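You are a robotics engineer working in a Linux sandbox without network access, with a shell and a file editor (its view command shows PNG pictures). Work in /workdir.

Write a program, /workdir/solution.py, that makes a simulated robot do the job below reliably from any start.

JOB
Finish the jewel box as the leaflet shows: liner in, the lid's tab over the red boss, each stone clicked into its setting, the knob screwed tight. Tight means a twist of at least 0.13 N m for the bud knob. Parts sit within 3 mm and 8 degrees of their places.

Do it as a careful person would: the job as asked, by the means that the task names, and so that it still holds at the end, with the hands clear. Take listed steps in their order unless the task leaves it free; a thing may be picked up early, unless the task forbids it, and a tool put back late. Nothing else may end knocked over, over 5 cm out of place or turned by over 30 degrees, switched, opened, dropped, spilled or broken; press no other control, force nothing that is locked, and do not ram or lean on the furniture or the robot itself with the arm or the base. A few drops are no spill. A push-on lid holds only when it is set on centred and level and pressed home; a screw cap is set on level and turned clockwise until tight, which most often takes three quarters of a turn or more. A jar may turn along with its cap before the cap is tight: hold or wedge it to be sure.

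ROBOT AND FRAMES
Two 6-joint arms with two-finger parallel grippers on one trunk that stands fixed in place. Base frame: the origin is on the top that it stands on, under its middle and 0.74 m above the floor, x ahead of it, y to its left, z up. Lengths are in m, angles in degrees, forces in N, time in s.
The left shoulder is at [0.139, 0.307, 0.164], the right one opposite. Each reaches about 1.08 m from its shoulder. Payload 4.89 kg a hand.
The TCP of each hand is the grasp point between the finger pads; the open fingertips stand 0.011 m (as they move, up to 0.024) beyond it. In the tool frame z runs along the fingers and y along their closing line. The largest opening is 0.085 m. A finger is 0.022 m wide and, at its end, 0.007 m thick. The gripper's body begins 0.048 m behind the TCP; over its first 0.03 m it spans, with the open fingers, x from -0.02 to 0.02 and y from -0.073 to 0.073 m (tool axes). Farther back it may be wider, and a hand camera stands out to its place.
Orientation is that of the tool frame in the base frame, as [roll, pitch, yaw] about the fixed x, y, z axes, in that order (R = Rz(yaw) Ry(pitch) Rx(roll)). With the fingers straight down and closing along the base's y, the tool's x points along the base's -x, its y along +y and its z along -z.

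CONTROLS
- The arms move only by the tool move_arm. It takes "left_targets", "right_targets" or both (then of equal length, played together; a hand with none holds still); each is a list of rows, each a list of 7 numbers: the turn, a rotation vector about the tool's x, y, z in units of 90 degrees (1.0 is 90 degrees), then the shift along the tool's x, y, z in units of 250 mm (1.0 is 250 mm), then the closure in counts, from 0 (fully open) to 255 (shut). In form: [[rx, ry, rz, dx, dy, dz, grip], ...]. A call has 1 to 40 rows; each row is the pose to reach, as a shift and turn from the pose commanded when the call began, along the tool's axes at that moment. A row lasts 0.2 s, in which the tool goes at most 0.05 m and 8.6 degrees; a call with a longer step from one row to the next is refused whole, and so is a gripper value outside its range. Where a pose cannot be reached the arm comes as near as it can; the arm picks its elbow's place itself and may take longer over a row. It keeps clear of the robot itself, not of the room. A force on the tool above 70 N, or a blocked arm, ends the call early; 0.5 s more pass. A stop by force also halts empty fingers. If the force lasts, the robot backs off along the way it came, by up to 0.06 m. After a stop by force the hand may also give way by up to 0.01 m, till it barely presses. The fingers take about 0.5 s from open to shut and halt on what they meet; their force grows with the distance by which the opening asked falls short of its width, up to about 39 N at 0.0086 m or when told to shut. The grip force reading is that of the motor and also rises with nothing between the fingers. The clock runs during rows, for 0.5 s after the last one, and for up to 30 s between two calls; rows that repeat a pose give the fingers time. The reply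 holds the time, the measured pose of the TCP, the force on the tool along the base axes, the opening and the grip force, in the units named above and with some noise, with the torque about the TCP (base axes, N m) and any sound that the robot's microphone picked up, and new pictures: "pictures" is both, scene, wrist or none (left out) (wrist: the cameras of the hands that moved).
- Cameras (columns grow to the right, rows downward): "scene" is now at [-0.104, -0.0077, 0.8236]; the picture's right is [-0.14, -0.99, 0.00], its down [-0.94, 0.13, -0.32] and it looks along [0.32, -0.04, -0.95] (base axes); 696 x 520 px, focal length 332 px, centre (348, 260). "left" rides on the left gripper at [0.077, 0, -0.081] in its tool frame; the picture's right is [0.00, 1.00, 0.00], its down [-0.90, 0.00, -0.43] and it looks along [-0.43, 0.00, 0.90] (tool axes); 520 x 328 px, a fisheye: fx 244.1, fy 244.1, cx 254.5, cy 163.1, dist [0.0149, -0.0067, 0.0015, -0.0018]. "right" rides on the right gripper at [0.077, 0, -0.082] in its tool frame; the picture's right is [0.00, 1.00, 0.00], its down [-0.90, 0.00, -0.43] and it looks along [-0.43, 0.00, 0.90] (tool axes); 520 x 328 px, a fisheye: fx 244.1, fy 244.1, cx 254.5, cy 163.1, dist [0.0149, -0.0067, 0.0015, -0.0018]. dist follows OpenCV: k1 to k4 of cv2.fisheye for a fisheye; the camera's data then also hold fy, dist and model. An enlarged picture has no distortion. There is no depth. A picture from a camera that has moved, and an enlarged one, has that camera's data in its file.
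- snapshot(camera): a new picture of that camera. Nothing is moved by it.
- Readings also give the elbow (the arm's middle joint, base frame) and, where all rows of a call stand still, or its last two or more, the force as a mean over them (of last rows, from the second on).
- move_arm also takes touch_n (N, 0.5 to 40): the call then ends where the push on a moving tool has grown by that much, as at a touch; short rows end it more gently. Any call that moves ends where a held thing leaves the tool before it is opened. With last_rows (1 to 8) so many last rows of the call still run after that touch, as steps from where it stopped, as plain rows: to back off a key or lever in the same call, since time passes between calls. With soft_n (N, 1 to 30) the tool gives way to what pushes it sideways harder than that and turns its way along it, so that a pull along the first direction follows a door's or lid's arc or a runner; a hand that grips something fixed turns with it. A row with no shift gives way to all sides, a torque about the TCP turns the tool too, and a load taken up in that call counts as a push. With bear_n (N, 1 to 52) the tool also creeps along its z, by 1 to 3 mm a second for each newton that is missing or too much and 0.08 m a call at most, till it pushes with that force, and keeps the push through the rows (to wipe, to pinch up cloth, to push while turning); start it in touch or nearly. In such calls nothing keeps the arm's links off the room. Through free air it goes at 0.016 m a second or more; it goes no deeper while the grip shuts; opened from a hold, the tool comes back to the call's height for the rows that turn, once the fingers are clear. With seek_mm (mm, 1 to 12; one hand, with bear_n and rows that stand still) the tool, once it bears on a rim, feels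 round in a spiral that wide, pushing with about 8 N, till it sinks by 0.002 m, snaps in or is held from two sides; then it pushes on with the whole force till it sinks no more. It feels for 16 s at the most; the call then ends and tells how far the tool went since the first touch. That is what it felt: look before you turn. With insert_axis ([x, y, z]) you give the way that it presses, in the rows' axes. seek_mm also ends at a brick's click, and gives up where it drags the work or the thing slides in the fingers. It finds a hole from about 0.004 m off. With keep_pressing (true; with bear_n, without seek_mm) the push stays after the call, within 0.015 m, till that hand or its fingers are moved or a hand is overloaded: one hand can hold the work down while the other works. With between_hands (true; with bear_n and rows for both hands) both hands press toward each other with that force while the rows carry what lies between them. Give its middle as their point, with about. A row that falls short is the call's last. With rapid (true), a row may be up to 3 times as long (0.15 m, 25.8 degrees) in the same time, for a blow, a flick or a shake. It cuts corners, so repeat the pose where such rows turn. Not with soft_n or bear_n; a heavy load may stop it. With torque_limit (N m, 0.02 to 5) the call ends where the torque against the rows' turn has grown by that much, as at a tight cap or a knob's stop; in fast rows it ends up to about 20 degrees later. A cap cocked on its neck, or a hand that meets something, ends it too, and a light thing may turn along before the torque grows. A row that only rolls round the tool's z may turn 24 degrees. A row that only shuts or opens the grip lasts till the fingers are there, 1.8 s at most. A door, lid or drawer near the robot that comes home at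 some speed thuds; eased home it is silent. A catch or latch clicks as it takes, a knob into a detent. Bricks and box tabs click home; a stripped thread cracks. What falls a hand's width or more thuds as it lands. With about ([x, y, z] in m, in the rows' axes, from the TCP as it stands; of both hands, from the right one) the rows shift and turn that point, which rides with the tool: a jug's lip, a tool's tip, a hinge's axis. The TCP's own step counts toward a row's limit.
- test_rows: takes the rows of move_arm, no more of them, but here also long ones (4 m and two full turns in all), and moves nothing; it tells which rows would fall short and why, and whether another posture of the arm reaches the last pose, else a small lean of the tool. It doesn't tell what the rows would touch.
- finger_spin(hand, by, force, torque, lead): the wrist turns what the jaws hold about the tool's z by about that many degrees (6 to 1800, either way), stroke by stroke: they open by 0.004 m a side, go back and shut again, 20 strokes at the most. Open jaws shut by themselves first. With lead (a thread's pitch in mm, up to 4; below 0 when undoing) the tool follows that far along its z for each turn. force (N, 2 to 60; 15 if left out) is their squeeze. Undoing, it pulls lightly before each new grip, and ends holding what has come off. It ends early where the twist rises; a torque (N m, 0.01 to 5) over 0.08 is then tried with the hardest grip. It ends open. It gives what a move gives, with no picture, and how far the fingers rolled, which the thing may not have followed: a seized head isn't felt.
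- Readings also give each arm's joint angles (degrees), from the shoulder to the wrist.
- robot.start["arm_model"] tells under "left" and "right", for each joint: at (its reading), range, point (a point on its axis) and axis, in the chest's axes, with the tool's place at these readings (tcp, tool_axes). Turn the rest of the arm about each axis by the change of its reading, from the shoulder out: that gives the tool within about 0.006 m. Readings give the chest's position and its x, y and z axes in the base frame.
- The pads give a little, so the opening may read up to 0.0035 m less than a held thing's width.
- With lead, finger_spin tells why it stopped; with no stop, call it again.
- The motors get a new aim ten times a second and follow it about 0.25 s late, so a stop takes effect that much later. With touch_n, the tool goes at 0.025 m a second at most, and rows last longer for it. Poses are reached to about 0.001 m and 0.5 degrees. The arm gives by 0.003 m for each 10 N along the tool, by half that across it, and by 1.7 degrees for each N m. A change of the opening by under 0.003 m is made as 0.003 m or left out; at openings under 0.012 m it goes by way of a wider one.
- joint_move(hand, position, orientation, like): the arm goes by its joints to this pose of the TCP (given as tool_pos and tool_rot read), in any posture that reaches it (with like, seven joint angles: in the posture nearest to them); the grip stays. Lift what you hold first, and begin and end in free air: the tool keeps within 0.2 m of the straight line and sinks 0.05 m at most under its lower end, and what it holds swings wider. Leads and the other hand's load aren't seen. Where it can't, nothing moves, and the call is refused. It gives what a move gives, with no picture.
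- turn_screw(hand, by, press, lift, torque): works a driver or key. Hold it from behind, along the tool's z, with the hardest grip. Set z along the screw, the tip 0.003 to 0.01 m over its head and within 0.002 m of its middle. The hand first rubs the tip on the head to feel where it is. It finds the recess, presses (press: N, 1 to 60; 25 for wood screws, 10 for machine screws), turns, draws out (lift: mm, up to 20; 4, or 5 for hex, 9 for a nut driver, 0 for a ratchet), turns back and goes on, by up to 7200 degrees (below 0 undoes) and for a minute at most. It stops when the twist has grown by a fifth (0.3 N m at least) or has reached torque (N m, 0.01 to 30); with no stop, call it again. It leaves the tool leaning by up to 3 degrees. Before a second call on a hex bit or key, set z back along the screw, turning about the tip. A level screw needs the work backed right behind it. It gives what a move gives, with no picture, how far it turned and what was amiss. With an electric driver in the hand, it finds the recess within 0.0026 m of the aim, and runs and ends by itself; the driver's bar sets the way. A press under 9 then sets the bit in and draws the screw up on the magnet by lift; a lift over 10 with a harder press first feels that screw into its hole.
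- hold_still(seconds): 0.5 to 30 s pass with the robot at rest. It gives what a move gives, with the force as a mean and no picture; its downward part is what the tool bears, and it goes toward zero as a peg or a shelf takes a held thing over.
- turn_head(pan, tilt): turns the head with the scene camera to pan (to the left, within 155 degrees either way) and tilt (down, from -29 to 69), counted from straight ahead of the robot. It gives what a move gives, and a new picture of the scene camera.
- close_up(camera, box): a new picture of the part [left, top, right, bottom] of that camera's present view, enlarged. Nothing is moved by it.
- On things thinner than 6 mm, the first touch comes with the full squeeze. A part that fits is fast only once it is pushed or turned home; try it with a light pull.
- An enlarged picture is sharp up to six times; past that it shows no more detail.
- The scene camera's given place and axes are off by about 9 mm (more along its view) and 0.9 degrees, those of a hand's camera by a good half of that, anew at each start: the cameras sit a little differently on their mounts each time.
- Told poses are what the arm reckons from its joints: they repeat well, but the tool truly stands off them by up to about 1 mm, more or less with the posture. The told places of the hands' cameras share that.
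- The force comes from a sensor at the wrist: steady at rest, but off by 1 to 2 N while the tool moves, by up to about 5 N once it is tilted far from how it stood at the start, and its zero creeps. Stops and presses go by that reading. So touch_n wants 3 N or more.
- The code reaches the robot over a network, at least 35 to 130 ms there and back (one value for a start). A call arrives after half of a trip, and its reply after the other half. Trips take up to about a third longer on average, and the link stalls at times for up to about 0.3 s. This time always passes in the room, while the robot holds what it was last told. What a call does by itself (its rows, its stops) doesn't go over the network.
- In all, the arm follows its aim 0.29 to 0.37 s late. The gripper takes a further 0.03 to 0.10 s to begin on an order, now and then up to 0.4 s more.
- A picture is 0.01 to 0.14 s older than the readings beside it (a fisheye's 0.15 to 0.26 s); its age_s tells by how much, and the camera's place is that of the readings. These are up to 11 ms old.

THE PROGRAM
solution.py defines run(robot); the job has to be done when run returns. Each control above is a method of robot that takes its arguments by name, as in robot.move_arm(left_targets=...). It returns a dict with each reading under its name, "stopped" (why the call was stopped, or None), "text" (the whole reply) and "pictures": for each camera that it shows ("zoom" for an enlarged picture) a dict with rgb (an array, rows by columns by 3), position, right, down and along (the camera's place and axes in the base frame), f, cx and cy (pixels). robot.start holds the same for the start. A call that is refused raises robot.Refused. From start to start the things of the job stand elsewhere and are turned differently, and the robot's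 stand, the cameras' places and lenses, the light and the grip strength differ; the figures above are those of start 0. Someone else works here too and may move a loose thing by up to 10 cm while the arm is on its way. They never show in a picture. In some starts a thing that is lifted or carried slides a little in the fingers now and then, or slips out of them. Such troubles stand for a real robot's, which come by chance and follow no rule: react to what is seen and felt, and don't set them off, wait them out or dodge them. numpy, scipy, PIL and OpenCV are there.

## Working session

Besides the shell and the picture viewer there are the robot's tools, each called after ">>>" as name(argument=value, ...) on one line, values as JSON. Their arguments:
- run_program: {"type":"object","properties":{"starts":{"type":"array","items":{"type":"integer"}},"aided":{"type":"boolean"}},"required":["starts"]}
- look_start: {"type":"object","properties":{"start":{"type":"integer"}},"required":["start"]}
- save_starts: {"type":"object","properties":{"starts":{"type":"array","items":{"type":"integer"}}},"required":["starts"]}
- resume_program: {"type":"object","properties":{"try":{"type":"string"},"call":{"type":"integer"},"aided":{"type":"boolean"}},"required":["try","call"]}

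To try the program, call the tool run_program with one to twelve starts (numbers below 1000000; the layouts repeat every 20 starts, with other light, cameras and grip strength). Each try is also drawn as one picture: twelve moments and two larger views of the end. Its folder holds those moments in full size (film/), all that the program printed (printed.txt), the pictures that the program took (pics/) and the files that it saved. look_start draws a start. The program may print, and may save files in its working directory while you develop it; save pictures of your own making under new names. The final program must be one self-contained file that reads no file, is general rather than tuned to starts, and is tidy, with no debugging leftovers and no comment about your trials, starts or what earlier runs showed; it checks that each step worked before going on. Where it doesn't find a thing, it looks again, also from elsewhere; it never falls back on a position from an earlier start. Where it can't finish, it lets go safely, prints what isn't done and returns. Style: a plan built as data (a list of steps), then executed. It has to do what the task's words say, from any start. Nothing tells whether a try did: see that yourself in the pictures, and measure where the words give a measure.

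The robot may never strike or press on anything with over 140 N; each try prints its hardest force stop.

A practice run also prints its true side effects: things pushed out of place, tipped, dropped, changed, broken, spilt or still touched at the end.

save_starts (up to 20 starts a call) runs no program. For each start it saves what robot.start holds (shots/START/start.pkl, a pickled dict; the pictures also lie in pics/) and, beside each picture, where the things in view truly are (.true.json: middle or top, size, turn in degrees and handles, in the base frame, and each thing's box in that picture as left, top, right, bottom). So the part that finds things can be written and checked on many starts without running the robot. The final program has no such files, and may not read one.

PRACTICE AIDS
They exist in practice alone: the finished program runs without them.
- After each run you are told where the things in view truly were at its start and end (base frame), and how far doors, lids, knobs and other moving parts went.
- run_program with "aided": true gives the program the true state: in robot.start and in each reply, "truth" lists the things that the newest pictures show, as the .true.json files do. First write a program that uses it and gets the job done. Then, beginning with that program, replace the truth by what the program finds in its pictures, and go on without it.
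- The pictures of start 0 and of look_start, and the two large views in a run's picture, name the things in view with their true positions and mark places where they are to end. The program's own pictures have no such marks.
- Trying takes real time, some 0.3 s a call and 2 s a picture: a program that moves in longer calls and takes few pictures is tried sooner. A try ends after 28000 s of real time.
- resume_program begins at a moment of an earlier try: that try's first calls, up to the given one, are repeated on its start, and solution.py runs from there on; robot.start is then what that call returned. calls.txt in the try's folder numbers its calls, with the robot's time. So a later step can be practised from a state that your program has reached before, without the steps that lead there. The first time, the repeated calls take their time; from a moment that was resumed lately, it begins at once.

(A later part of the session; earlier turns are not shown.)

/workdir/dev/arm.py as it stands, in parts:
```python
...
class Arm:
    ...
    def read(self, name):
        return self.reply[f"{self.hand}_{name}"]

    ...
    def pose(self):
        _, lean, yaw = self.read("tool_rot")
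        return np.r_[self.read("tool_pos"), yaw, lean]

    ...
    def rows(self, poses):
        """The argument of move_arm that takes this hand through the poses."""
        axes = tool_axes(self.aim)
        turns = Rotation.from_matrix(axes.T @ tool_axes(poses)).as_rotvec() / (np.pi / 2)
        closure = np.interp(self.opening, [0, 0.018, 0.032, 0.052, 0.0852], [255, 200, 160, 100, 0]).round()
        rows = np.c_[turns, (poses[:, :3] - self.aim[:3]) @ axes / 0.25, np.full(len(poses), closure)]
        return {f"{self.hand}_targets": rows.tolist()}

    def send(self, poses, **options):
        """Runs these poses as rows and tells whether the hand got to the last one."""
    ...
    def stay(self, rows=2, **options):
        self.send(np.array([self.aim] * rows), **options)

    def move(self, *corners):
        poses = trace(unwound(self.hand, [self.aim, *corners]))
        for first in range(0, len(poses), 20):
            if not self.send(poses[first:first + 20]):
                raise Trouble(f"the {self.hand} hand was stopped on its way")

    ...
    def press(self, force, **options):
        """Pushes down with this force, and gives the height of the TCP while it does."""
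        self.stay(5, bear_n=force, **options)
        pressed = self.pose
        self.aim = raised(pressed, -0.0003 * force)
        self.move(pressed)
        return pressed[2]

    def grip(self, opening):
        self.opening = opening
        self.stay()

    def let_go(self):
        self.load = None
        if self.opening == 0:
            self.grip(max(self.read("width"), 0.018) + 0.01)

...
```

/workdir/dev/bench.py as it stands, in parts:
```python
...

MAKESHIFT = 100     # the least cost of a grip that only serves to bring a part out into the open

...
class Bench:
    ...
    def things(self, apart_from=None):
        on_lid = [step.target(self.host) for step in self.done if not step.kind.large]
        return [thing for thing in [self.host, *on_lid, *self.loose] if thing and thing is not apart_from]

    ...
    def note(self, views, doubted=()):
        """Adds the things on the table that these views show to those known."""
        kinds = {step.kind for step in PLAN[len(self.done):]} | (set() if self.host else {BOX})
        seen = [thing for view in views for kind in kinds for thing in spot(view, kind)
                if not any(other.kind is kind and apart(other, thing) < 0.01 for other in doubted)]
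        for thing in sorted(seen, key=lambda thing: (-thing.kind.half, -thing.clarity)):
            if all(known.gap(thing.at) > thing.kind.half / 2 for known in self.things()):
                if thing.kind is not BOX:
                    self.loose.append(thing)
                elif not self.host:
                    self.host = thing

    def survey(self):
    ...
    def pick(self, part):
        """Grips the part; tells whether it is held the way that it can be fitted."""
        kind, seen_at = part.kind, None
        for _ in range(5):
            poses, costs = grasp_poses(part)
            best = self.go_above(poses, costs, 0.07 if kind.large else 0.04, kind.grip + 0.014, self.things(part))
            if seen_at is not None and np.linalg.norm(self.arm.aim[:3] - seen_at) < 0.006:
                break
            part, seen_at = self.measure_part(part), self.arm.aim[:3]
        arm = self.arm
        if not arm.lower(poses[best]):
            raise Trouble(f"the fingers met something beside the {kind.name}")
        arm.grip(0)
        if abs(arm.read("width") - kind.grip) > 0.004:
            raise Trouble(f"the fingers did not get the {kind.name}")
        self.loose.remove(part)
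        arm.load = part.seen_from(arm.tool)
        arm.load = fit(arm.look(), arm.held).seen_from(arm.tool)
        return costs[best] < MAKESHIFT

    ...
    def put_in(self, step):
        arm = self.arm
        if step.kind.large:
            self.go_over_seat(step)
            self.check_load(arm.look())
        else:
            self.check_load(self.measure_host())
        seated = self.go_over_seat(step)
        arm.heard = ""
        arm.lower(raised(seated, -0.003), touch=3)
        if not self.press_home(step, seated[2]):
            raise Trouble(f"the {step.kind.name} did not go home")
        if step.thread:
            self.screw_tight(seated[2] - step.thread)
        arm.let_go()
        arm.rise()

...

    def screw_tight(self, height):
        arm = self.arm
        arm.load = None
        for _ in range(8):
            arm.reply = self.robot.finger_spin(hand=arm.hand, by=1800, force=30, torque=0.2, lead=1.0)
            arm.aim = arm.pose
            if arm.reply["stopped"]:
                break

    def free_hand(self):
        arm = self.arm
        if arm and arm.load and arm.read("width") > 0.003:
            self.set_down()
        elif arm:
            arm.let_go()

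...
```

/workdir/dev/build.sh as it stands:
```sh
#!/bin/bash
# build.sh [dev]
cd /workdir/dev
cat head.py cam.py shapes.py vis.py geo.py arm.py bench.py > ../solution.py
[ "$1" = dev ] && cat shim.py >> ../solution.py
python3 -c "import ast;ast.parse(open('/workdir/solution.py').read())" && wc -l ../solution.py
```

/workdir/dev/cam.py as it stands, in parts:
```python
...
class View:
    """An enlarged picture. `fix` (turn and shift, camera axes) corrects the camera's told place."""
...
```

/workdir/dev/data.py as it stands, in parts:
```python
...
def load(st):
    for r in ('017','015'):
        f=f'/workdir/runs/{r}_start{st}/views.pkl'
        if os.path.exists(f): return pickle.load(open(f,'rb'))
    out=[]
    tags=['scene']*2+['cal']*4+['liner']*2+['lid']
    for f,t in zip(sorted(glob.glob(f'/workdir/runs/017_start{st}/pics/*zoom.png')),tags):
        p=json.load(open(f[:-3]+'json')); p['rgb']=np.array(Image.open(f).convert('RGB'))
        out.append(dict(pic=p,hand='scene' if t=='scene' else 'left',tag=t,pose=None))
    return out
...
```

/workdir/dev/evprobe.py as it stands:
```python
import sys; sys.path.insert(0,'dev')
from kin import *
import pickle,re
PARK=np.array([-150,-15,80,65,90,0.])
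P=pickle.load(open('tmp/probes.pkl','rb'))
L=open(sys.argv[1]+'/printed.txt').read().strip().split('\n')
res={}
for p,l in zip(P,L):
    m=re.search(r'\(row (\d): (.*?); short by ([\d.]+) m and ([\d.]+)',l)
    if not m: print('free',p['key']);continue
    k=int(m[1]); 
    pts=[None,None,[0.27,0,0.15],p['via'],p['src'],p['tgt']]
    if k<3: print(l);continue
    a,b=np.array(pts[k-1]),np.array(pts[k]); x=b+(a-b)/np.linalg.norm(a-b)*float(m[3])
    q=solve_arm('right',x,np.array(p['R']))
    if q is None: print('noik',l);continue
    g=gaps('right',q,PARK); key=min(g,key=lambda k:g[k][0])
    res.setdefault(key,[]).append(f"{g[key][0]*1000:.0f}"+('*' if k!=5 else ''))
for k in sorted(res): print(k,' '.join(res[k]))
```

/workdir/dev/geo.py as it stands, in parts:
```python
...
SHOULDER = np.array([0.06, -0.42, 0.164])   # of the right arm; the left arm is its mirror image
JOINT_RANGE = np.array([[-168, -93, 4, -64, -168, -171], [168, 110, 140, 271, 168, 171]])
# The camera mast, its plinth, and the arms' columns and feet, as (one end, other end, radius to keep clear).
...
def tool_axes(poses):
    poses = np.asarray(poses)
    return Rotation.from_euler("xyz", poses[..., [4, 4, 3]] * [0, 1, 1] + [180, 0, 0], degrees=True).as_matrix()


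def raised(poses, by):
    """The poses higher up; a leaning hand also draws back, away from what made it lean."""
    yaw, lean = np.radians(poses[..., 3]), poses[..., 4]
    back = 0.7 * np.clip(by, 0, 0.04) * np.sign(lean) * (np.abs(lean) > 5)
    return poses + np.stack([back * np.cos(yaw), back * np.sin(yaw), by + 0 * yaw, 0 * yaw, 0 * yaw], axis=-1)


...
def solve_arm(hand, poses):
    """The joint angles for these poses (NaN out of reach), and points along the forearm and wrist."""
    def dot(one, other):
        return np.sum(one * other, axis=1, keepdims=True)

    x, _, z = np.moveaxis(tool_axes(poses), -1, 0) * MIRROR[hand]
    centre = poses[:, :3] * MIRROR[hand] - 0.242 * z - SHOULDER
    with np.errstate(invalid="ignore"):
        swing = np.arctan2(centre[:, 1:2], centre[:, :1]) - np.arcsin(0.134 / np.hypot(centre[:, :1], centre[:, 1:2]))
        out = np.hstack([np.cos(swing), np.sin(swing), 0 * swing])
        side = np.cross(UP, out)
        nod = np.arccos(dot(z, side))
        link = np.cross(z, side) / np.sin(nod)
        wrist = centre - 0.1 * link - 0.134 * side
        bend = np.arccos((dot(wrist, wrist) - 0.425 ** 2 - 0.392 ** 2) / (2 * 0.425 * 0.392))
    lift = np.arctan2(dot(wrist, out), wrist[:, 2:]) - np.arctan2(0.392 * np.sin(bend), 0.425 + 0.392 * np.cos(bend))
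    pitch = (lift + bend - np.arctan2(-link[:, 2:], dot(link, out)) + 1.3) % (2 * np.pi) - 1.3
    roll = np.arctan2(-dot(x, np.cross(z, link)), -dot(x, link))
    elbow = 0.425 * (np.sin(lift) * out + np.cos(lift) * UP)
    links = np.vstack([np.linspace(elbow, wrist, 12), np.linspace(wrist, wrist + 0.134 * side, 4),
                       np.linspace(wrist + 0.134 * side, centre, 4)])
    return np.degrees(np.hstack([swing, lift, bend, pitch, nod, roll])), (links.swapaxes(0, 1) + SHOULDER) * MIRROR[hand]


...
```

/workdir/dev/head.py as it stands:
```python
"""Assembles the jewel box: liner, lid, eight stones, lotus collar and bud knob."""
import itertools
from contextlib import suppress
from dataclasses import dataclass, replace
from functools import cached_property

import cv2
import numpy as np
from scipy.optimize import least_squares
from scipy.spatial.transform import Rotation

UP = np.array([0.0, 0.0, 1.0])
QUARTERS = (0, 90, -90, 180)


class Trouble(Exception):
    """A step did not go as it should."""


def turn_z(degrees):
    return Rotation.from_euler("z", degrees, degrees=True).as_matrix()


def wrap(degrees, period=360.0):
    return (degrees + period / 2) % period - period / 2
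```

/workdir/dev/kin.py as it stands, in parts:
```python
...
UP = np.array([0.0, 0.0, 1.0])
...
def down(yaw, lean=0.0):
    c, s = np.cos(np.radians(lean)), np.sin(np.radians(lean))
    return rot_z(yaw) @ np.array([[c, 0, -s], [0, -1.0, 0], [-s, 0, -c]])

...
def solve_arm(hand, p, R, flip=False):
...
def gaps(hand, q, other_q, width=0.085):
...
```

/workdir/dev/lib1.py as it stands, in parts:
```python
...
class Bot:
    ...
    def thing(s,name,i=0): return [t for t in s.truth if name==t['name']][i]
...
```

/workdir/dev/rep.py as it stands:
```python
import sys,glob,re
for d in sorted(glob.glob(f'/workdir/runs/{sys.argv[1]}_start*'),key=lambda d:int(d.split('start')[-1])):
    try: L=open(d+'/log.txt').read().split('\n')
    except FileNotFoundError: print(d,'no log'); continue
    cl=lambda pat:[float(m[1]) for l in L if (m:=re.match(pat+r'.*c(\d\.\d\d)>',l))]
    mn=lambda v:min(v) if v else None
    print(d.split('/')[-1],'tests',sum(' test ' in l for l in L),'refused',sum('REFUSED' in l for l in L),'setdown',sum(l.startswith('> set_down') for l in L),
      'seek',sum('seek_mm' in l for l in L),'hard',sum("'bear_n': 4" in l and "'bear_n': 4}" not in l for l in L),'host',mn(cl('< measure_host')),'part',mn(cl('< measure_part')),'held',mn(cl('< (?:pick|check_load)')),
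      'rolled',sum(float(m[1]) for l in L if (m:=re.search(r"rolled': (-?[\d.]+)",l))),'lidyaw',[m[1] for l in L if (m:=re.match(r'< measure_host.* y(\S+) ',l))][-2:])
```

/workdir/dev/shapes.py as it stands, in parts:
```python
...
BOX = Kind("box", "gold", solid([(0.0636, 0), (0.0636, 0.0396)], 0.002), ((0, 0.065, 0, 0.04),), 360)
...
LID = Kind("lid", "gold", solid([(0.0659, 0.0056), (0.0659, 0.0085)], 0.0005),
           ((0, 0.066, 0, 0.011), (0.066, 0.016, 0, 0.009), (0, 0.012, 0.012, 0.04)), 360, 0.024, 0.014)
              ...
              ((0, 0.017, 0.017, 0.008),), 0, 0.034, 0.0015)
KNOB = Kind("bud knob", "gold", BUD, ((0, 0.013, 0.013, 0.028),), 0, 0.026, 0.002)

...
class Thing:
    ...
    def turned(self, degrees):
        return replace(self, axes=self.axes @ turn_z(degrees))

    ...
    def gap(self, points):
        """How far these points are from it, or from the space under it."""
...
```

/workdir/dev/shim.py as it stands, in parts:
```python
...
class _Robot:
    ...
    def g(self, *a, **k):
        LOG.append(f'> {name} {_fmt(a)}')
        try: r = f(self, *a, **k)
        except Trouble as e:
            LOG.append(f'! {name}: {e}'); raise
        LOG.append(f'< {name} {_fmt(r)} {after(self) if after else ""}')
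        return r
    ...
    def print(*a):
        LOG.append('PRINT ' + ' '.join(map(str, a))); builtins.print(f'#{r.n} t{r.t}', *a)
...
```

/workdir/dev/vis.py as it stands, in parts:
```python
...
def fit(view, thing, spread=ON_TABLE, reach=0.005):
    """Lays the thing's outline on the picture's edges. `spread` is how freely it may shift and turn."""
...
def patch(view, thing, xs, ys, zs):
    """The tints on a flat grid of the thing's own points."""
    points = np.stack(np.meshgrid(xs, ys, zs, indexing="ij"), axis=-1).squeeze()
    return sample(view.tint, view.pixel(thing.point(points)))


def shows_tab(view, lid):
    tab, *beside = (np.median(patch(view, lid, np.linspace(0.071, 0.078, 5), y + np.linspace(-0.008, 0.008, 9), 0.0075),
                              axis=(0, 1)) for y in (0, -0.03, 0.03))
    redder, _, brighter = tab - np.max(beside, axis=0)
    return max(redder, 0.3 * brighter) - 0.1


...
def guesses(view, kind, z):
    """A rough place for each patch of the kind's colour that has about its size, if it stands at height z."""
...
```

```bash
cd /workdir; python3 dev/evprobe.py runs/008_start1 2>&1 | tail -22 | cut -c1-200; grep " test " runs/023_start17/log.txt | cut -c1-140 | awk 'NR%12==1' | head -6; python3 - <<'E'
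exec(open('dev/kin.py').read())
PARK=np.array([-150,-15,80,65,90,0.])
def show(h,p,yaw,lean,w=0.038):
    q=solve_arm(h,np.array(p),down(yaw,lean)); g=gaps(h,q,PARK,w)
    print(q.round(), [(k,round(float(g[k][0])*1e3)) for k in sorted(g,key=lambda k:g[k][0])[:3]])
for z in (0.108,0.07,0.04): show('left',[0.018,-0.157,z],0,0)
show('left',[0.018,-0.157,0.038],0,14)
show('left',[-0.008,-0.185,0.038],10,0)
show('left',[0.027,-0.2,0.038],10,0)
show('left',[-0.018,-0.266,0.038],10,0)
E
sed -n '/> do turq/,$p' runs/023_start12/log.txt | grep -B1 "robot's body" | grep -v "^--" | cut -c1-150 | awk '!/ test /{print} / test /{if(!p)print; } {p=/ test /}' | head
```

```text
('camera', 'neck') -11 -17 -13 -17 -13 -13 -7 -12
('camera', 'o_column') 15 13 11 15 31 11 2 6 6 15 12 15
('camera', 'o_shoulder') 12 22
('camera', 'o_upper') 24
('camera', 'shoulder') 7 13 14 16 15 14 23 23 17 15
('finger1', 'neck') -3 5 21 -6
('finger1', 'o_foot') 42 29 35 22 44
('finger1', 'plinth') -0 -8 7 -5 0 -1 -10 -9 -3 -3 -2
('finger2', 'neck') -5 -4 -8
('finger2', 'o_column') 19
('finger2', 'o_foot') 43 44 31 48 20 38 37
('finger2', 'plinth') -5 -3 -2 -6 -3 -2 -5 -4 -1 -3
('knuckles', 'mast') -4 8 7 11 3
('knuckles', 'neck') -5 -8 -4
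('knuckles', 'o_column') 16 25 43* 50 29* 21 22 23 18 34
('knuckles', 'shoulder') 26 31 32* 30 33 30 36 36 31 35
('wrist1', 'column') 37
('wrist1', 'mast') 13
('wrist2', 'mast') 2 -7 7 -2 -1 -8 1 -2 -8 1 14
('wrist2', 'upper') 32*
('wrist3', 'o_column') 32 32*
('wrist3', 'o_shoulder') 36
#61 test left hand would fall short: row 6, 7 (row 6: the arm would meet the robot's body; short by 0.013 m and 0.0 degrees; no clear postur
#73 test left hand would fall short: row 6, 7 (row 6: the arm would meet the robot's body; short by 0.013 m and 0.0 degrees; no clear postur
#85 test left hand would fall short: row 9, 10 (row 9: the arm would meet the robot's body; short by 0.013 m and 0.0 degrees; no clear postu
#97 test left hand would fall short: row 13, 14, 15, 16, 17, 18, 19, 20, 21, 22 (row 13: joint 6 at its end (1 is at the shoulder); short by
#109 test left hand would fall short: row 18, 19 (row 18: the arm would meet the robot's body; short by 0.013 m and 0.0 degrees; no clear po
#121 test left hand would fall short: row 25, 26 (row 25: the arm would meet the robot's body; short by 0.013 m and 0.0 degrees; no clear po
[ 81.  19. 105. 124.  90. -99.] [(('wrist2', 'mast'), 6), (('wrist1', 'mast'), 24), (('knuckles', 'mast'), 76)]
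[ 81.  22. 107. 129.  90. -99.] [(('wrist2', 'mast'), 0), (('wrist1', 'mast'), 18), (('knuckles', 'neck'), 64)]
[ 81.  25. 109. 133.  90. -99.] [(('wrist2', 'mast'), -5), (('wrist1', 'mast'), 14), (('knuckles', 'neck'), 54)]
[  75.   25.  109.  130.   76. -106.] [(('wrist2', 'mast'), 33), (('wrist1', 'mast'), 50), (('knuckles', 'neck'), 57)]
[ 84.  28. 103. 131.  90. -86.] [(('wrist2', 'mast'), 10), (('wrist1', 'mast'), 30), (('knuckles', 'neck'), 82)]
[ 81.  29. 101. 130.  90. -89.] [(('wrist2', 'mast'), 35), (('wrist1', 'mast'), 55), (('knuckles', 'o_column'), 96)]
[ 85.  37.  88. 125.  90. -85.] [(('knuckles', 'o_column'), 48), (('finger2', 'o_column'), 57), (('knuckles', 'o_foot'), 60)]
#338 joint r t406.5 0  [0.3762, -0.2275, 0.4981] [-179.9, -0.2, -170.1] F[0.4, -0.2, 0.0] M-0.01 w0.028  
#339 test right hand would fall short: row 18 (row 18: the arm would meet the robot's body; short by 0.021 m and 0.0 degrees; no clear posture reaches
#422 joint r t439.1 0  [0.3764, -0.2276, 0.4978] [-180.0, 0.0, -170.0] F[0.7, 0.4, 0.6] M-0.01 w0.028  
#423 test right hand would fall short: row 18 (row 18: the arm would meet the robot's body; short by 0.026 m and 0.0 degrees; no clear posture reaches
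```

```bash
cd /workdir; grep -B12 -A1 "^! check_load" runs/023_start16/log.txt | cut -c1-190 | grep -v "picture\|^[<>] measure_host\|^> "; grep -B4 -A22 "^! .*slipped" runs/023_start16/log.txt | cut -c1-250 | grep -v "picture\|joint"| head -24; grep "< survey" runs/023_start14/log.txt | head -2 | cut -c1-330; ls runs/023_start14/pics | head -20 | tr '\n' ' '
```

```text
#143 move_ r t178.9 2  [0.0966, 0.0598, 0.0294] [-179.8, -0.1, -92.6] F[-0.5, 0.5, 0.5] M0.01 w0.0179   e[0.3, -0.7, 0.1]
   truth in hand [-0.2  0.7 22.4] yaw 87.0 tilt 0
< pick True <turquoise [-1.0, -0.2, 29.4] y-178.9 c0.82>
#146 move_ r t182.5 13  [0.0977, -0.05, 0.1252] [-180.0, 0.1, 0.2] F[-0.6, 0.4, -0.4] M-0.01 w0.0179   e[-0.3, -0.5, 0.2]
#147 move_ r t183.7 2  [0.0979, -0.05, 0.125] [179.8, 0.2, 0.2] F[-0.4, 0.3, 0.4] M-0.01 w0.0179   e[-0.1, -0.5, 0.0]
   truth in hand [-0.8 -0.1 24. ] yaw -180.0 tilt 0
! check_load: the turquoise stone slid in the fingers
! put_in: the turquoise stone slid in the fingers
--
   truth in hand [ 1.2 -0.1 21.7] yaw -45.0 tilt 0
< pick True <lapis [0.3, -0.2, 29.7] y92.0 c0.65>
#531 move_ r t683.6 20  [0.0984, -0.0227, 0.1146] [179.8, -0.3, -31.3] F[-0.3, 1.1, 0.4] M0.01 w0.0173   e[-0.3, -0.3, 0.0]
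#532 move_ r t685.2 4  [0.0988, -0.0494, 0.1247] [-180.0, 0.0, -0.2] F[-0.6, 0.9, 0.5] M0.0 w0.0173   e[0.1, -0.4, -0.3]
#533 move_ r t686.3 2  [0.0986, -0.0492, 0.1248] [180.0, 0.0, -0.3] F[-0.5, 1.0, 0.0] M-0.01 w0.0173   e[-0.1, -0.2, -0.2]
   truth in hand [ 0.4 -0.2 24.8] yaw 135.0 tilt 0
! check_load: the lapis stone slid in the fingers
! put_in: the lapis stone slid in the fingers
PRINT lapis stone: no hand can get there
> free_hand 
> set_down 
#510 move_ r t650.8 6  [0.0995, 0.1003, 0.0597] [179.9, 0.1, -0.2] F[-1.1, 0.5, 0.2] M0.01 w0.0 the held thing left the tool; the commanded pose is now the measured o  e[-0.2, 0.2, 0.1]
! set_down: the lapis stone slipped out of the fingers
! free_hand: the lapis stone slipped out of the fingers
PRINT lapis stone: the lapis stone slipped out of the fingers
> free_hand 
#511 move_ r t652.1 2  [0.0995, 0.1002, 0.0596] [179.9, 0.1, -0.2] F[-1.1, 0.6, 0.2] M0.01 w0.0281   e[0.0, -0.1, -0.1]
< free_hand  
> survey 
#512 move_ r t653.5 3  [0.0995, 0.1004, 0.16] [-180.0, 0.0, -0.2] F[-0.9, 0.7, -0.4] M0.0 w0.0281   e[0.0, 0.1, 0.0]
< survey  <lid [131.7, -49.1, 34.0] y-0.2 c0.81> <turquoise [176.9, -4.3, 44.0] y-0.2 c0.00> <turquoise [176.5, -94.3, 44.0] y-0.2 c0.00> <turquoise [86.9, -4.0, 44.0] y-0.2 c0.00> <turquoise [86.6, -94.0, 44.0] y-0.2 c0.00> <coral [176.7, -49.3, 44.
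> pick <lapis [98.3, 105.6, -0.0] y91.1 c1.00>
#521 move_ r t671.2 16  [0.0978, 0.1054, 0.0686] [-179.6, 0.2, -179.7] F[-0.7, 1.1, -0.3] M0.02 w0.032   e[-0.5, -0.2, -0.7]
> measure_part <lapis [98.3, 105.6, -0.0] y91.1 c1.00>
#522 move_ r t672.3 2  [0.0983, 0.1057, 0.0688] [-179.9, 0.1, -179.7] F[-0.8, 0.7, -0.1] M0.01 w0.032   e[0.0, 0.1, -0.5]
< measure_part <lapis [98.8, 104.2, -0.0] y87.3 c0.98> 
#525 move_ r t673.6 1  [0.0991, 0.1045, 0.0691] [-179.9, 0.1, -179.7] F[-0.9, 1.0, -0.1] M0.02 w0.032   e[0.3, 0.3, -0.2]
#526 move_ r t676.0 8 {'touch_n': 4} [0.0992, 0.1041, 0.0297] [-179.9, 0.1, -179.7] F[-0.8, 0.8, 0.4] M0.0 w0.032   e[0.4, -0.1, 0.4]
< survey  <lid [9.1, -156.0, 0.0] y30.1 c0.78> <lid [137.1, 50.5, 0.0] y-179.7 c0.66> <liner [220.2, -168.2, 0.0] y61.1 c1.00> <lotus [54.4, 194.8, 0.0] y47.3 c0.90> <bud [-21.2, 316.3, 0.0] y7.4 c1.00> <lapis [116.2, 325.9, -0.0] y10.5 c1.00> <lapis [171.9, 340.1, -0.0] y41.7 c1.00> <coral [114.6, 160.3, -0.0] y13.5 c1.00> <cor
< survey  <box [128.6, 48.6, 0.0] y90.1 c0.66> <lid [9.1, -155.9, 0.0] y30.1 c0.78> <liner [220.2, -168.3, 0.0] y-119.0 c0.99> <lotus [54.4, 194.7, 0.0] y21.3 c0.88> <bud [-21.2, 316.2, 0.0] y74.9 c1.00> <lapis [116.2, 325.8, -0.0] y17.4 c1.00> <lapis [172.0, 340.0, -0.0] y17.6 c1.00> <coral [114.7, 160.4, -0.0] y12.9 c1.00> <co
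000_left.json 000_left.png 000_right.json 000_right.png 000_scene.json 000_scene.png 009_zoom.json 009_zoom.png 010_zoom.json 010_zoom.png 017_zoom.json 017_zoom.png 022_zoom.json 022_zoom.png 027_zoom.json 027_zoom.png 031_zoom.json 031_zoom.png 036_zoom.json 036_zoom.png 
```

```bash
cd /workdir; cat dev/mont.py; python3 - <<'E'
from PIL import Image
a=Image.open('runs/023_start14/pics/009_zoom.png'); b=Image.open('runs/023_start14/pics/010_zoom.png'); print(a.size,b.size)
m=Image.new('RGB',(a.width+b.width,max(a.height,b.height))); m.paste(a,(0,0)); m.paste(b,(a.width,0)); m.save('tmp/m.png')
E
cat dev/t_spot.py
```

```text
import sys
from PIL import Image, ImageDraw
def mont(files,out,cols=2,scale=1.0):
    ims=[Image.open(f).convert('RGB') for f in files]
    ims=[m.resize((int(m.width*scale),int(m.height*scale)),Image.LANCZOS) if scale!=1 else m for m in ims]
    w=max(m.width for m in ims);h=max(m.height for m in ims)
    o=Image.new('RGB',(w*cols,h*((len(ims)+cols-1)//cols)))
    for i,m in enumerate(ims):
        ImageDraw.Draw(m).text((3,3),files[i].split('/')[-1],fill=(255,255,0))
        o.paste(m,(w*(i%cols),h*(i//cols)))
    o.save(out)
if __name__=='__main__':
    mont(sys.argv[3:],'tmp/m.png',int(sys.argv[1]),float(sys.argv[2]))
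(696, 520) (696, 520)
import time,sys,pickle,collections
exec(''.join(open(f'dev/{n}.py').read() for n in ('head','cam','shapes','vis')))
sys.path.insert(0,'dev'); from data import *
F=pickle.load(open('tmp/fix.pkl','rb'))
K={'square turquoise stone':TURQUOISE,'round coral stone':CORAL,'round lapis stone':LAPIS,'lotus collar':COLLAR,'bud knob':KNOB,'velvet liner':LINER,'jewel box lid':LID,'jewel box':BOX}
def true_thing(t):
    k=K[t['name']]; yaw=t['yaw']-(90 if k in(LID,BOX) else 0); at=np.array(t['centre'])*[1,1,0]
    if k is LID: at=at-turn_z(yaw)@[0.008,0,0]
    return Thing(k,at,turn_z(yaw))
def draw(view,thing,size=260,pad=1.25):
    pts,n=outline(view,thing,60); uv=view.pixel(thing.point(pts))
    c=(uv.min(0)+uv.max(0))/2; r=(uv.max(0)-uv.min(0)).max()/2*pad; s=size/(2*r)
    M=np.array([[s,0,size/2-s*c[0]],[0,s,size/2-s*c[1]]])
    im=cv2.warpAffine(view.picture['rgb'],M,(size,size),flags=cv2.INTER_CUBIC)
    for p in uv@M[:,:2].T+M[:,2]: cv2.circle(im,(int(p[0]*16),int(p[1]*16)),12,(255,255,255),-1,cv2.LINE_AA,4)
    return im
def sheet(ims,cols,f='tmp/m.png'):
    ims=ims+[0*ims[0]]*(-len(ims)%cols)
    Image.fromarray(np.vstack([np.hstack(ims[i:i+cols]) for i in range(0,len(ims),cols)])).save(f)
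def allviews(tags=None):
    for st in range(2,12):
        T=[true_thing(t) for t in truth(st) if t['name'] in K]
        if not any(t.kind is BOX for t in T): T.append(Thing(BOX,np.array([0.131,{2:0,7:0}.get(st,-0.05),0]),np.eye(3)))
        for v in load(st):
            if 'dist' in v['pic'] or (tags and v['tag'] not in tags): continue
            h=v['hand']; fx=F[st,'left']['scene'] if h=='scene' else F[st,h][h]
            yield st,v['tag'],View(h,v['pic'],fx),T
if __name__=='__main__':
  R=collections.defaultdict(list); bad=[]; t0=time.time(); n=0
  for st,tag,view,T in allviews():
    n+=1
    for k in K.values():
        S=list(spot(view,k))
        for s in S:
            d=min([(np.linalg.norm((s.at-t.at)[:2]),i) for i,t in enumerate(T) if t.kind is k])
            ok=d[0]<0.007
            mark={LID:shows_tab,LINER:shows_ridge,BOX:lambda v,t:max(shows_boss(v,t.turned(q)) for q in QUARTERS)}.get(k,lambda v,t:0)(view,s)
            R[k.name,view.camera=='scene',ok].append((s.clarity,mark,d[0]*1e3,abs(wrap(s.yaw-T[d[1]].yaw,90 if k is BOX else k.repeats or 1e-3))))
            if not ok: bad.append(draw(view,s,150,2)); print('false',st,tag,k.name,s.at.round(3),round(s.clarity,2),round(mark,2))
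        for t in T:
            uv=view.pixel(t.point(k.body))
            if t.kind is k and view.shows(uv).all() and (view.camera=='scene' or uv[:,1].max()<385) and not any(np.linalg.norm(s.at-t.at)<0.007 for s in S):
                print('miss',st,tag,k.name); bad.append(draw(view,t,150,2))
  print((time.time()-t0)/n)
  for k in sorted(R):
    v=np.array(R[k]); print(k,len(v),v.min(0).round(2).tolist(),v.max(0).round(2).tolist())
  sheet(bad,10)
```

View /workdir/tmp/m.png

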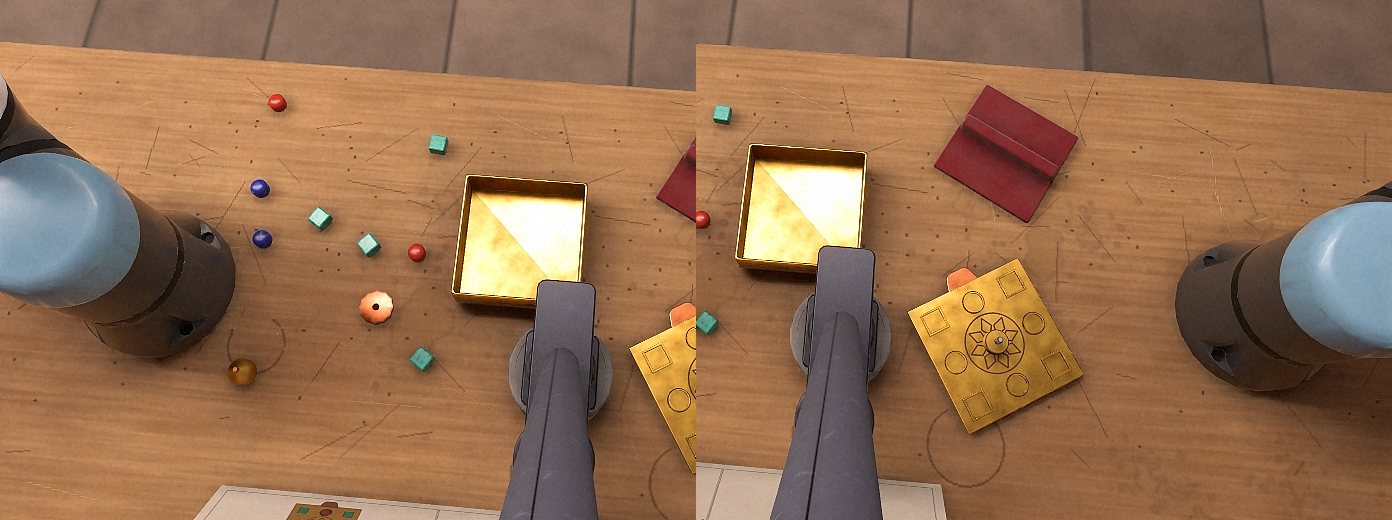

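```bash
cd /workdir; cat > dev/t_tab.py <<'E'
exec(open('dev/t_spot.py').read().split("if __name__")[0])
def zoom(f):
    p=json.load(open(f[:-3]+'json')); p['rgb']=np.array(Image.open(f).convert('RGB')); return p
def scene_views(pats):
    for pat in pats:
      for d in sorted(glob.glob(f'runs/{pat}_start*')):
        for f in sorted(glob.glob(d+'/pics/*zoom.png'))[:2]:
            yield d,int(d.split('start')[-1]),View('scene',zoom(f))
if __name__=='__main__':
  R=collections.defaultdict(list)
  for d,st,v in scene_views(sys.argv[1:]):
    for g in guesses(v,LID,0):
        t=fit(v,g,reach=0.003+0.08*LID.half)
        if t.clarity<0.2: continue
        best=max((t.turned(q) for q in QUARTERS),key=lambda x:shows_tab(v,x))
        tab,*b=(np.median(patch(v,best,np.linspace(0.071,0.078,5),y+np.linspace(-0.008,0.008,9),0.0075),axis=(0,1)) for y in (0,-0.03,0.03))
        R['lid' if t.at[1]<-0.11 else 'box'].append((round(shows_tab(v,best),2),round(t.clarity,2),st,*(tab-np.max(b,0)).round(2).tolist()))
  for k in R: print(k,*[tuple(round(float(x),2) for x in r) for r in sorted(R[k],reverse=k=='box')[:7]],sep='\n  ')
E
python3 dev/t_tab.py 017 022 023
```

```text
box
  (0.0, 0.7, 17.0, -0.17, -0.15, 0.35)
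  (-0.01, 0.71, 14.0, 0.09, -0.07, -1.73)
  (-0.01, 0.59, 17.0, -0.17, -0.12, 0.31)
  (-0.02, 0.68, 14.0, 0.08, -0.1, -1.72)
  (-0.04, 0.72, 19.0, 0.06, -0.05, -1.59)
  (-0.04, 0.68, 15.0, 0.06, -0.06, -1.2)
  (-0.06, 0.54, 8.0, 0.04, -0.04, -1.73)
lid
  (0.11, 0.99, 14.0, 0.21, 0.15, 0.22)
  (0.12, 0.78, 5.0, 0.22, 0.15, 0.17)
  (0.13, 0.56, 5.0, 0.23, 0.14, 0.16)
  (0.16, 0.64, 13.0, 0.26, 0.11, -0.02)
  (0.16, 0.67, 6.0, 0.26, 0.06, -0.14)
  (0.16, 0.82, 12.0, 0.26, 0.11, -0.03)
  (0.16, 0.97, 15.0, 0.26, 0.11, -0.17)
```

```bash
cd /workdir; grep -n "" runs/022_start1/calls.txt | sed -n '392,398p' | cut -c1-150; cat > dev/p2.py <<'E'
def run(robot):
    a=Arm(robot,'right'); a.opening=0
    def knob():
        t=robot.close_up(camera='right',box=[130,10,380,260]).get('truth') or []
        return [(x['name'][-4:],x['yaw']) for x in t if x['name'] in('bud knob','jewel box lid')]
    for _ in range(6):
        a.reply=robot.finger_spin(hand='right',by=1800,force=20,torque=0.06,lead=1.0); a.aim=a.pose
        print(a.reply['text'][:0],a.reply['stopped'],a.reply.get('fingers rolled'),a.pose.round(4),a.read('moment'),a.reply['time'],a.read('joint angles')[-1])
        if a.reply['stopped']: break
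    print(knob())
    a.opening=0.04; a.move(np.r_[a.aim[:3],45,0]); a.stay(3); print('open',a.read('moment'))
    a.grip(0); a.stay(3); print('shut',a.read('moment'),a.read('ft_force'))
    for k in range(14):
        a.send(np.array([a.aim-[0,0,0,1.5*i,0] for i in (1,2,2,2)]),bear_n=15)
        print(a.pose[2:4].round(4),a.read('moment')[2],a.read('ft_force'),a.reply['stopped'],a.heard,knob() if k%2 else '')
        if abs(a.read('moment')[2])>0.42: break
E
cat dev/head.py dev/cam.py dev/shapes.py dev/vis.py dev/geo.py dev/arm.py dev/p2.py > solution.py
```

```text
392:392 413.6 s move_arm
393:393 415.2 s move_arm
394:394 416.1 s move_arm
395:395 481.4 s finger_spin
396:396 545.5 s finger_spin
397:397 569.2 s finger_spin
398:398 570.5 s move_arm
```

>>> resume_program(try="022_start1", call=394, aided=true)

```text
start 1: the program ran to its end; ended at 595 s after 25 calls; force stops 0; side effects: jb collar is still touched; jb knob is still touched; picture: runs/024_start1/film.png
truly, at the start (base frame, m): velvet liner middle [0.218, -0.179, 0.013], turned 53.0 degrees; jewel box lid middle [0.027, -0.201, 0.02], turned 87.0 degrees; lotus collar middle [-0.041, 0.094, 0.004], turned 71.0 degrees; square turquoise stone middle [0.127, 0.121, 0.007], turned 55.0 degrees; square turquoise stone middle [0.246, 0.058, 0.007], turned 141.0 degrees; square turquoise stone middle [0.271, 0.146, 0.007], turned 91.0 degrees; square turquoise stone middle [0.248, 0.357, 0.007], turned 120.0 degrees; round coral stone middle [0.282, 0.101, 0.008], turned 45.0 degrees; round coral stone middle [0.118, 0.196, 0.008], turned 133.0 degrees; round lapis stone middle [0.18, 0.181, 0.008], turned 96.0 degrees; round lapis stone middle [0.163, 0.375, 0.008],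 turned 116.0 degrees; bud knob middle [0.081, 0.251, 0.014], turned 89.0 degrees; jewel box middle [0.131, 0.0, 0.02], turned 90.0 degrees
truly, at the end (base frame, m): velvet liner middle [0.131, 0.002, 0.017], turned 90.0 degrees; jewel box lid middle [0.139, 0.001, 0.054], turned 89.0 degrees; lotus collar middle [0.13, 0.002, 0.061], turned 112.0 degrees; square turquoise stone middle [0.085, -0.043, 0.052], turned 89.0 degrees; square turquoise stone middle [0.175, -0.044, 0.052], turned -91.0 degrees; square turquoise stone middle [0.086, 0.047, 0.052], turned 180.0 degrees; square turquoise stone middle [0.176, 0.046, 0.052], turned -91.0 degrees; round coral stone middle [0.086, 0.002, 0.052], turned 45.0 degrees; round coral stone middle [0.176, 0.001, 0.052], turned 133.0 degrees; round lapis stone middle [0.13, -0.044, 0.052], turned 96.0 degrees; round lapis stone middle [0.131, 0.046, 0.052], turned 145.0 degrees; bud knob middle [0.131, 0.001, 0.079], turned 95.0 degrees; jewel box middle [0.132, 0.001, 0.02], turned 90.0 degrees; leaflet middle [-0.241, 0.011, 0.133], turned 94.0 degrees
 None 1170.0 [ 1.293e-01 -3.000e-04  9.300e-02  9.050e+01  3.000e-01] [0.05, 0.04, -0.01] 481.6 152.2
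 None 900.0 [ 1.31e-01 -1.00e-04  9.07e-02  9.00e+01  3.00e-01] [0.06, 0.05, -0.01] 544.9 152.5
 the twist at the wrist rose to the torque asked for 82.0 [1.308e-01 2.000e-04 9.050e-02 1.653e+02 7.000e-01] [0.03, 0.11, -0.01] 567.0 77.2
[(' lid', 90.0), ('knob', 114.0)]
open [0.08, 0.12, -0.02]
shut [0.05, 0.2, -0.07] [0.7, -0.8, 1.5]
[ 0.0903 42.7   ] 0.11 [-0.9, -4.5, 14.5] None  
[ 0.0903 39.8   ] 0.19 [-0.8, -3.2, 13.2] None  [(' lid', 90.0), ('knob', 109.0)]
[ 0.0903 36.6   ] 0.22 [-1.1, -4.6, 16.6] None  
[ 0.0901 33.7   ] 0.23 [-1.2, -5.2, 14.4] None  [(' lid', 90.0), ('knob', 104.0)]
[ 0.09 30.9 ] 0.39 [2.2, -2.4, 15.2] None  
[ 0.0899 28.2   ] 0.38 [2.6, -1.7, 13.1] None  [(' lid', 90.0), ('knob', 100.0)]
[ 0.0898 25.2   ] 0.4 [-0.8, -1.8, 14.6] None  
[ 0.0894 21.9   ] 0.38 [-0.1, -1.7, 13.4] None  [(' lid', 90.0), ('knob', 97.0)]
[ 0.089 19.1  ] 0.4 [-0.3, -1.1, 14.7] None  
[ 0.0886 16.2   ] 0.41 [0.0, -2.3, 16.1] None  [(' lid', 90.0), ('knob', 96.0)]
[ 0.0885 13.3   ] 0.55 [-0.5, -2.5, 15.3] None
```

```bash
cd /workdir/dev; python3 - <<'E'
exec(open('kin.py').read())
PARK=np.array([-150,-15,80,65,90,0.])
for y in (-0.095,-0.12,-0.14,-0.16):
    q=solve_arm('right',np.array([0.086,y,0.073]),down(-90)); g=gaps('right',q,PARK,0.03)
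    print(y,q.round(), [(k,round(float(g[k][0])*1e3)) for k in sorted(g,key=lambda k:g[k][0])[:3]])
E
python3 - <<'E'
import re
def sub(f,a,b):
    s=open(f).read(); assert a in s,(f,a); open(f,'w').write(s.replace(a,b))
sub('geo.py','[168, 110, 140, 271','[168, 110, 149, 271')
sub('geo.py','np.linspace(wrist + 0.134 * side, centre, 4)','np.linspace(centre - 0.12 * link, centre, 5)')
sub('vis.py','return max(redder, 0.3 * brighter) - 0.1','return max(redder, 0.3 * brighter) - 0.15')
sub('shapes.py','0, 0.026, 0.002)','0, 0.026, 0.0035)')
sub('arm.py','''        turns = Rotation.from_matrix(axes.T @ tool_axes(poses)).as_rotvec() / (np.pi / 2)
''','''        turns = Rotation.from_matrix(axes.T @ tool_axes(poses)).as_rotvec(degrees=True) / 90
        for before, turn in zip(turns, turns[1:]):
            if before @ turn < -1:  # past half a turn, keep counting the same way round
                turn *= 1 - 4 / np.linalg.norm(turn)
''')
sub('arm.py','''    def let_go(self):
''','''    def spin(self, by):
        """Turns what the fingers hold along its thread, and tells whether the twist rose."""
        self.reply = self.robot.finger_spin(hand=self.hand, by=by, force=20, torque=0.06, lead=np.sign(by) * 1.0)
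        self.aim, self.opening = self.pose, self.read("width")
        return bool(self.reply["stopped"])

    def let_go(self):
''')
sub('bench.py','''            if all(known.gap(thing.at) > thing.kind.half / 2 for known in self.things()):
''','''            if all(known.gap(thing.at) > thing.kind.half / 2 and not (known.kind is thing.kind and known.kind.large)
                   for known in self.things()):
''')
sub('bench.py','''                if thing.kind is not BOX:
                    self.loose.append(thing)
                elif not self.host:
                    self.host = thing
''','''                if thing.kind is BOX:
                    self.host = thing
                else:
                    self.loose.append(thing)
''')
s=open('bench.py').read()
a=s.index('    def screw_tight'); b=s.index('    def free_hand')
s=s[:a]+'''    def screw_down(self, height):
        """Spins the load down its thread until it seats, which has to be at this height of the TCP."""
        arm = self.arm
        load, arm.load = arm.load, None
        if not any(arm.spin(1800) for _ in range(4)) or arm.pose[2] > height + 0.002:
            any(arm.spin(-1800) for _ in range(4))
            arm.grip(0)
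            arm.load = load
            raise Trouble(f"the {load.kind.name} did not run down its thread")

    def tighten(self):
        """Takes the knob anew and twists it tight. The push keeps the box from turning along."""
        arm, self_yaw = self.arm, self.host.yaw
        arm.move(np.r_[arm.aim[:3] + 0.002 * UP, 45, 0])
        arm.stay(3)
        slack = arm.read("moment")[2]
        arm.grip(0)
        for _ in range(25):
            arm.press(15, turn=-2)
            if arm.twist - slack > TWIST:
                return
        raise Trouble("the knob does not come tight")

'''+s[b:]
s=s.replace("arm, self_yaw = self.arm, self.host.yaw","arm = self.arm")
s=s.replace('''            self.screw_tight(seated[2] - step.thread)
''','''            self.screw_down(seated[2] - step.thread)
            self.tighten()
''')
s=s.replace('''        for _ in range(25):
            arm.press(15, turn=-2)
            if arm.twist - slack > TWIST:
                return
        raise Trouble("the knob does not come tight")
''','''        gripped = arm.aim
        for turn in range(2, 60, 2):
            arm.send(np.array([np.r_[arm.aim[:3], gripped[3] - turn, 0]] * 3), bear_n=15)
            if arm.read("moment")[2] - slack > TWIST:
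                return arm.ease_off(15)
        arm.ease_off(15)
        raise Trouble("the knob does not come tight")
''')
s=s.replace('''MAKESHIFT = 100 ''','''TWIST = 0.21        # N m for the knob; it has to hold 0.13
MAKESHIFT = 100 ''')
open('bench.py','w').write(s)
sub('arm.py','''        self.stay(5, bear_n=force, **options)
        pressed = self.pose
        self.aim = raised(pressed, -0.0003 * force)
        self.move(pressed)
        return pressed[2]
''','''        self.stay(5, bear_n=force, **options)
        self.ease_off(force)
        return self.aim[2]

    def ease_off(self, force):
        """Takes a push back, so that the hand does not sink when it opens."""
        pressed = self.pose
        self.aim = raised(pressed, -0.0003 * force)
        self.move(pressed)
''')
E
./build.sh dev; sed -i "s/'lidyaw'/'twist',[m[1] for l in L if (m:=re.search(r\" 3 {'bear_n': 15}.* M(\\\\S+)\",l))][-4:],'lidyaw'/" rep.py; tail -2 rep.py | cut -c1-260
```

```text
-0.095 [ 61. -13. 145. 132.  90. -29.] [(('finger2', 'plinth'), 55), (('knuckles', 'neck'), 57), (('finger2', 'neck'), 58)]
-0.12 [ 59. -18. 148. 130.  90. -31.] [(('finger2', 'plinth'), 76), (('knuckles', 'neck'), 78), (('finger2', 'neck'), 80)]
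-0.14 [ 56. -22. 150. 128.  90. -34.] [(('wrist2', 'upper'), 85), (('finger2', 'plinth'), 93), (('knuckles', 'neck'), 95)]
-0.16 [ 53. -27. 153. 125.  90. -37.] [(('wrist2', 'upper'), 72), (('camera', 'shoulder'), 77), (('wrist1', 'column'), 81)]
1087 ../solution.py
      'seek',sum('seek_mm' in l for l in L),'hard',sum("'bear_n': 4" in l and "'bear_n': 4}" not in l for l in L),'host',mn(cl('< measure_host')),'part',mn(cl('< measure_part')),'held',mn(cl('< (?:pick|check_load)')),
      'rolled',sum(float(m[1]) for l in L if (m:=re.search(r"rolled': (-?[\d.]+)",l))),'twist',[m[1] for l in L if (m:=re.search(r" 3 {'bear_n': 15}.* M(\S+)",l))][-4:],'lidyaw',[m[1] for l in L if (m:=re.match(r'< measure_host.* y(\S+) ',l))][-2:])
```

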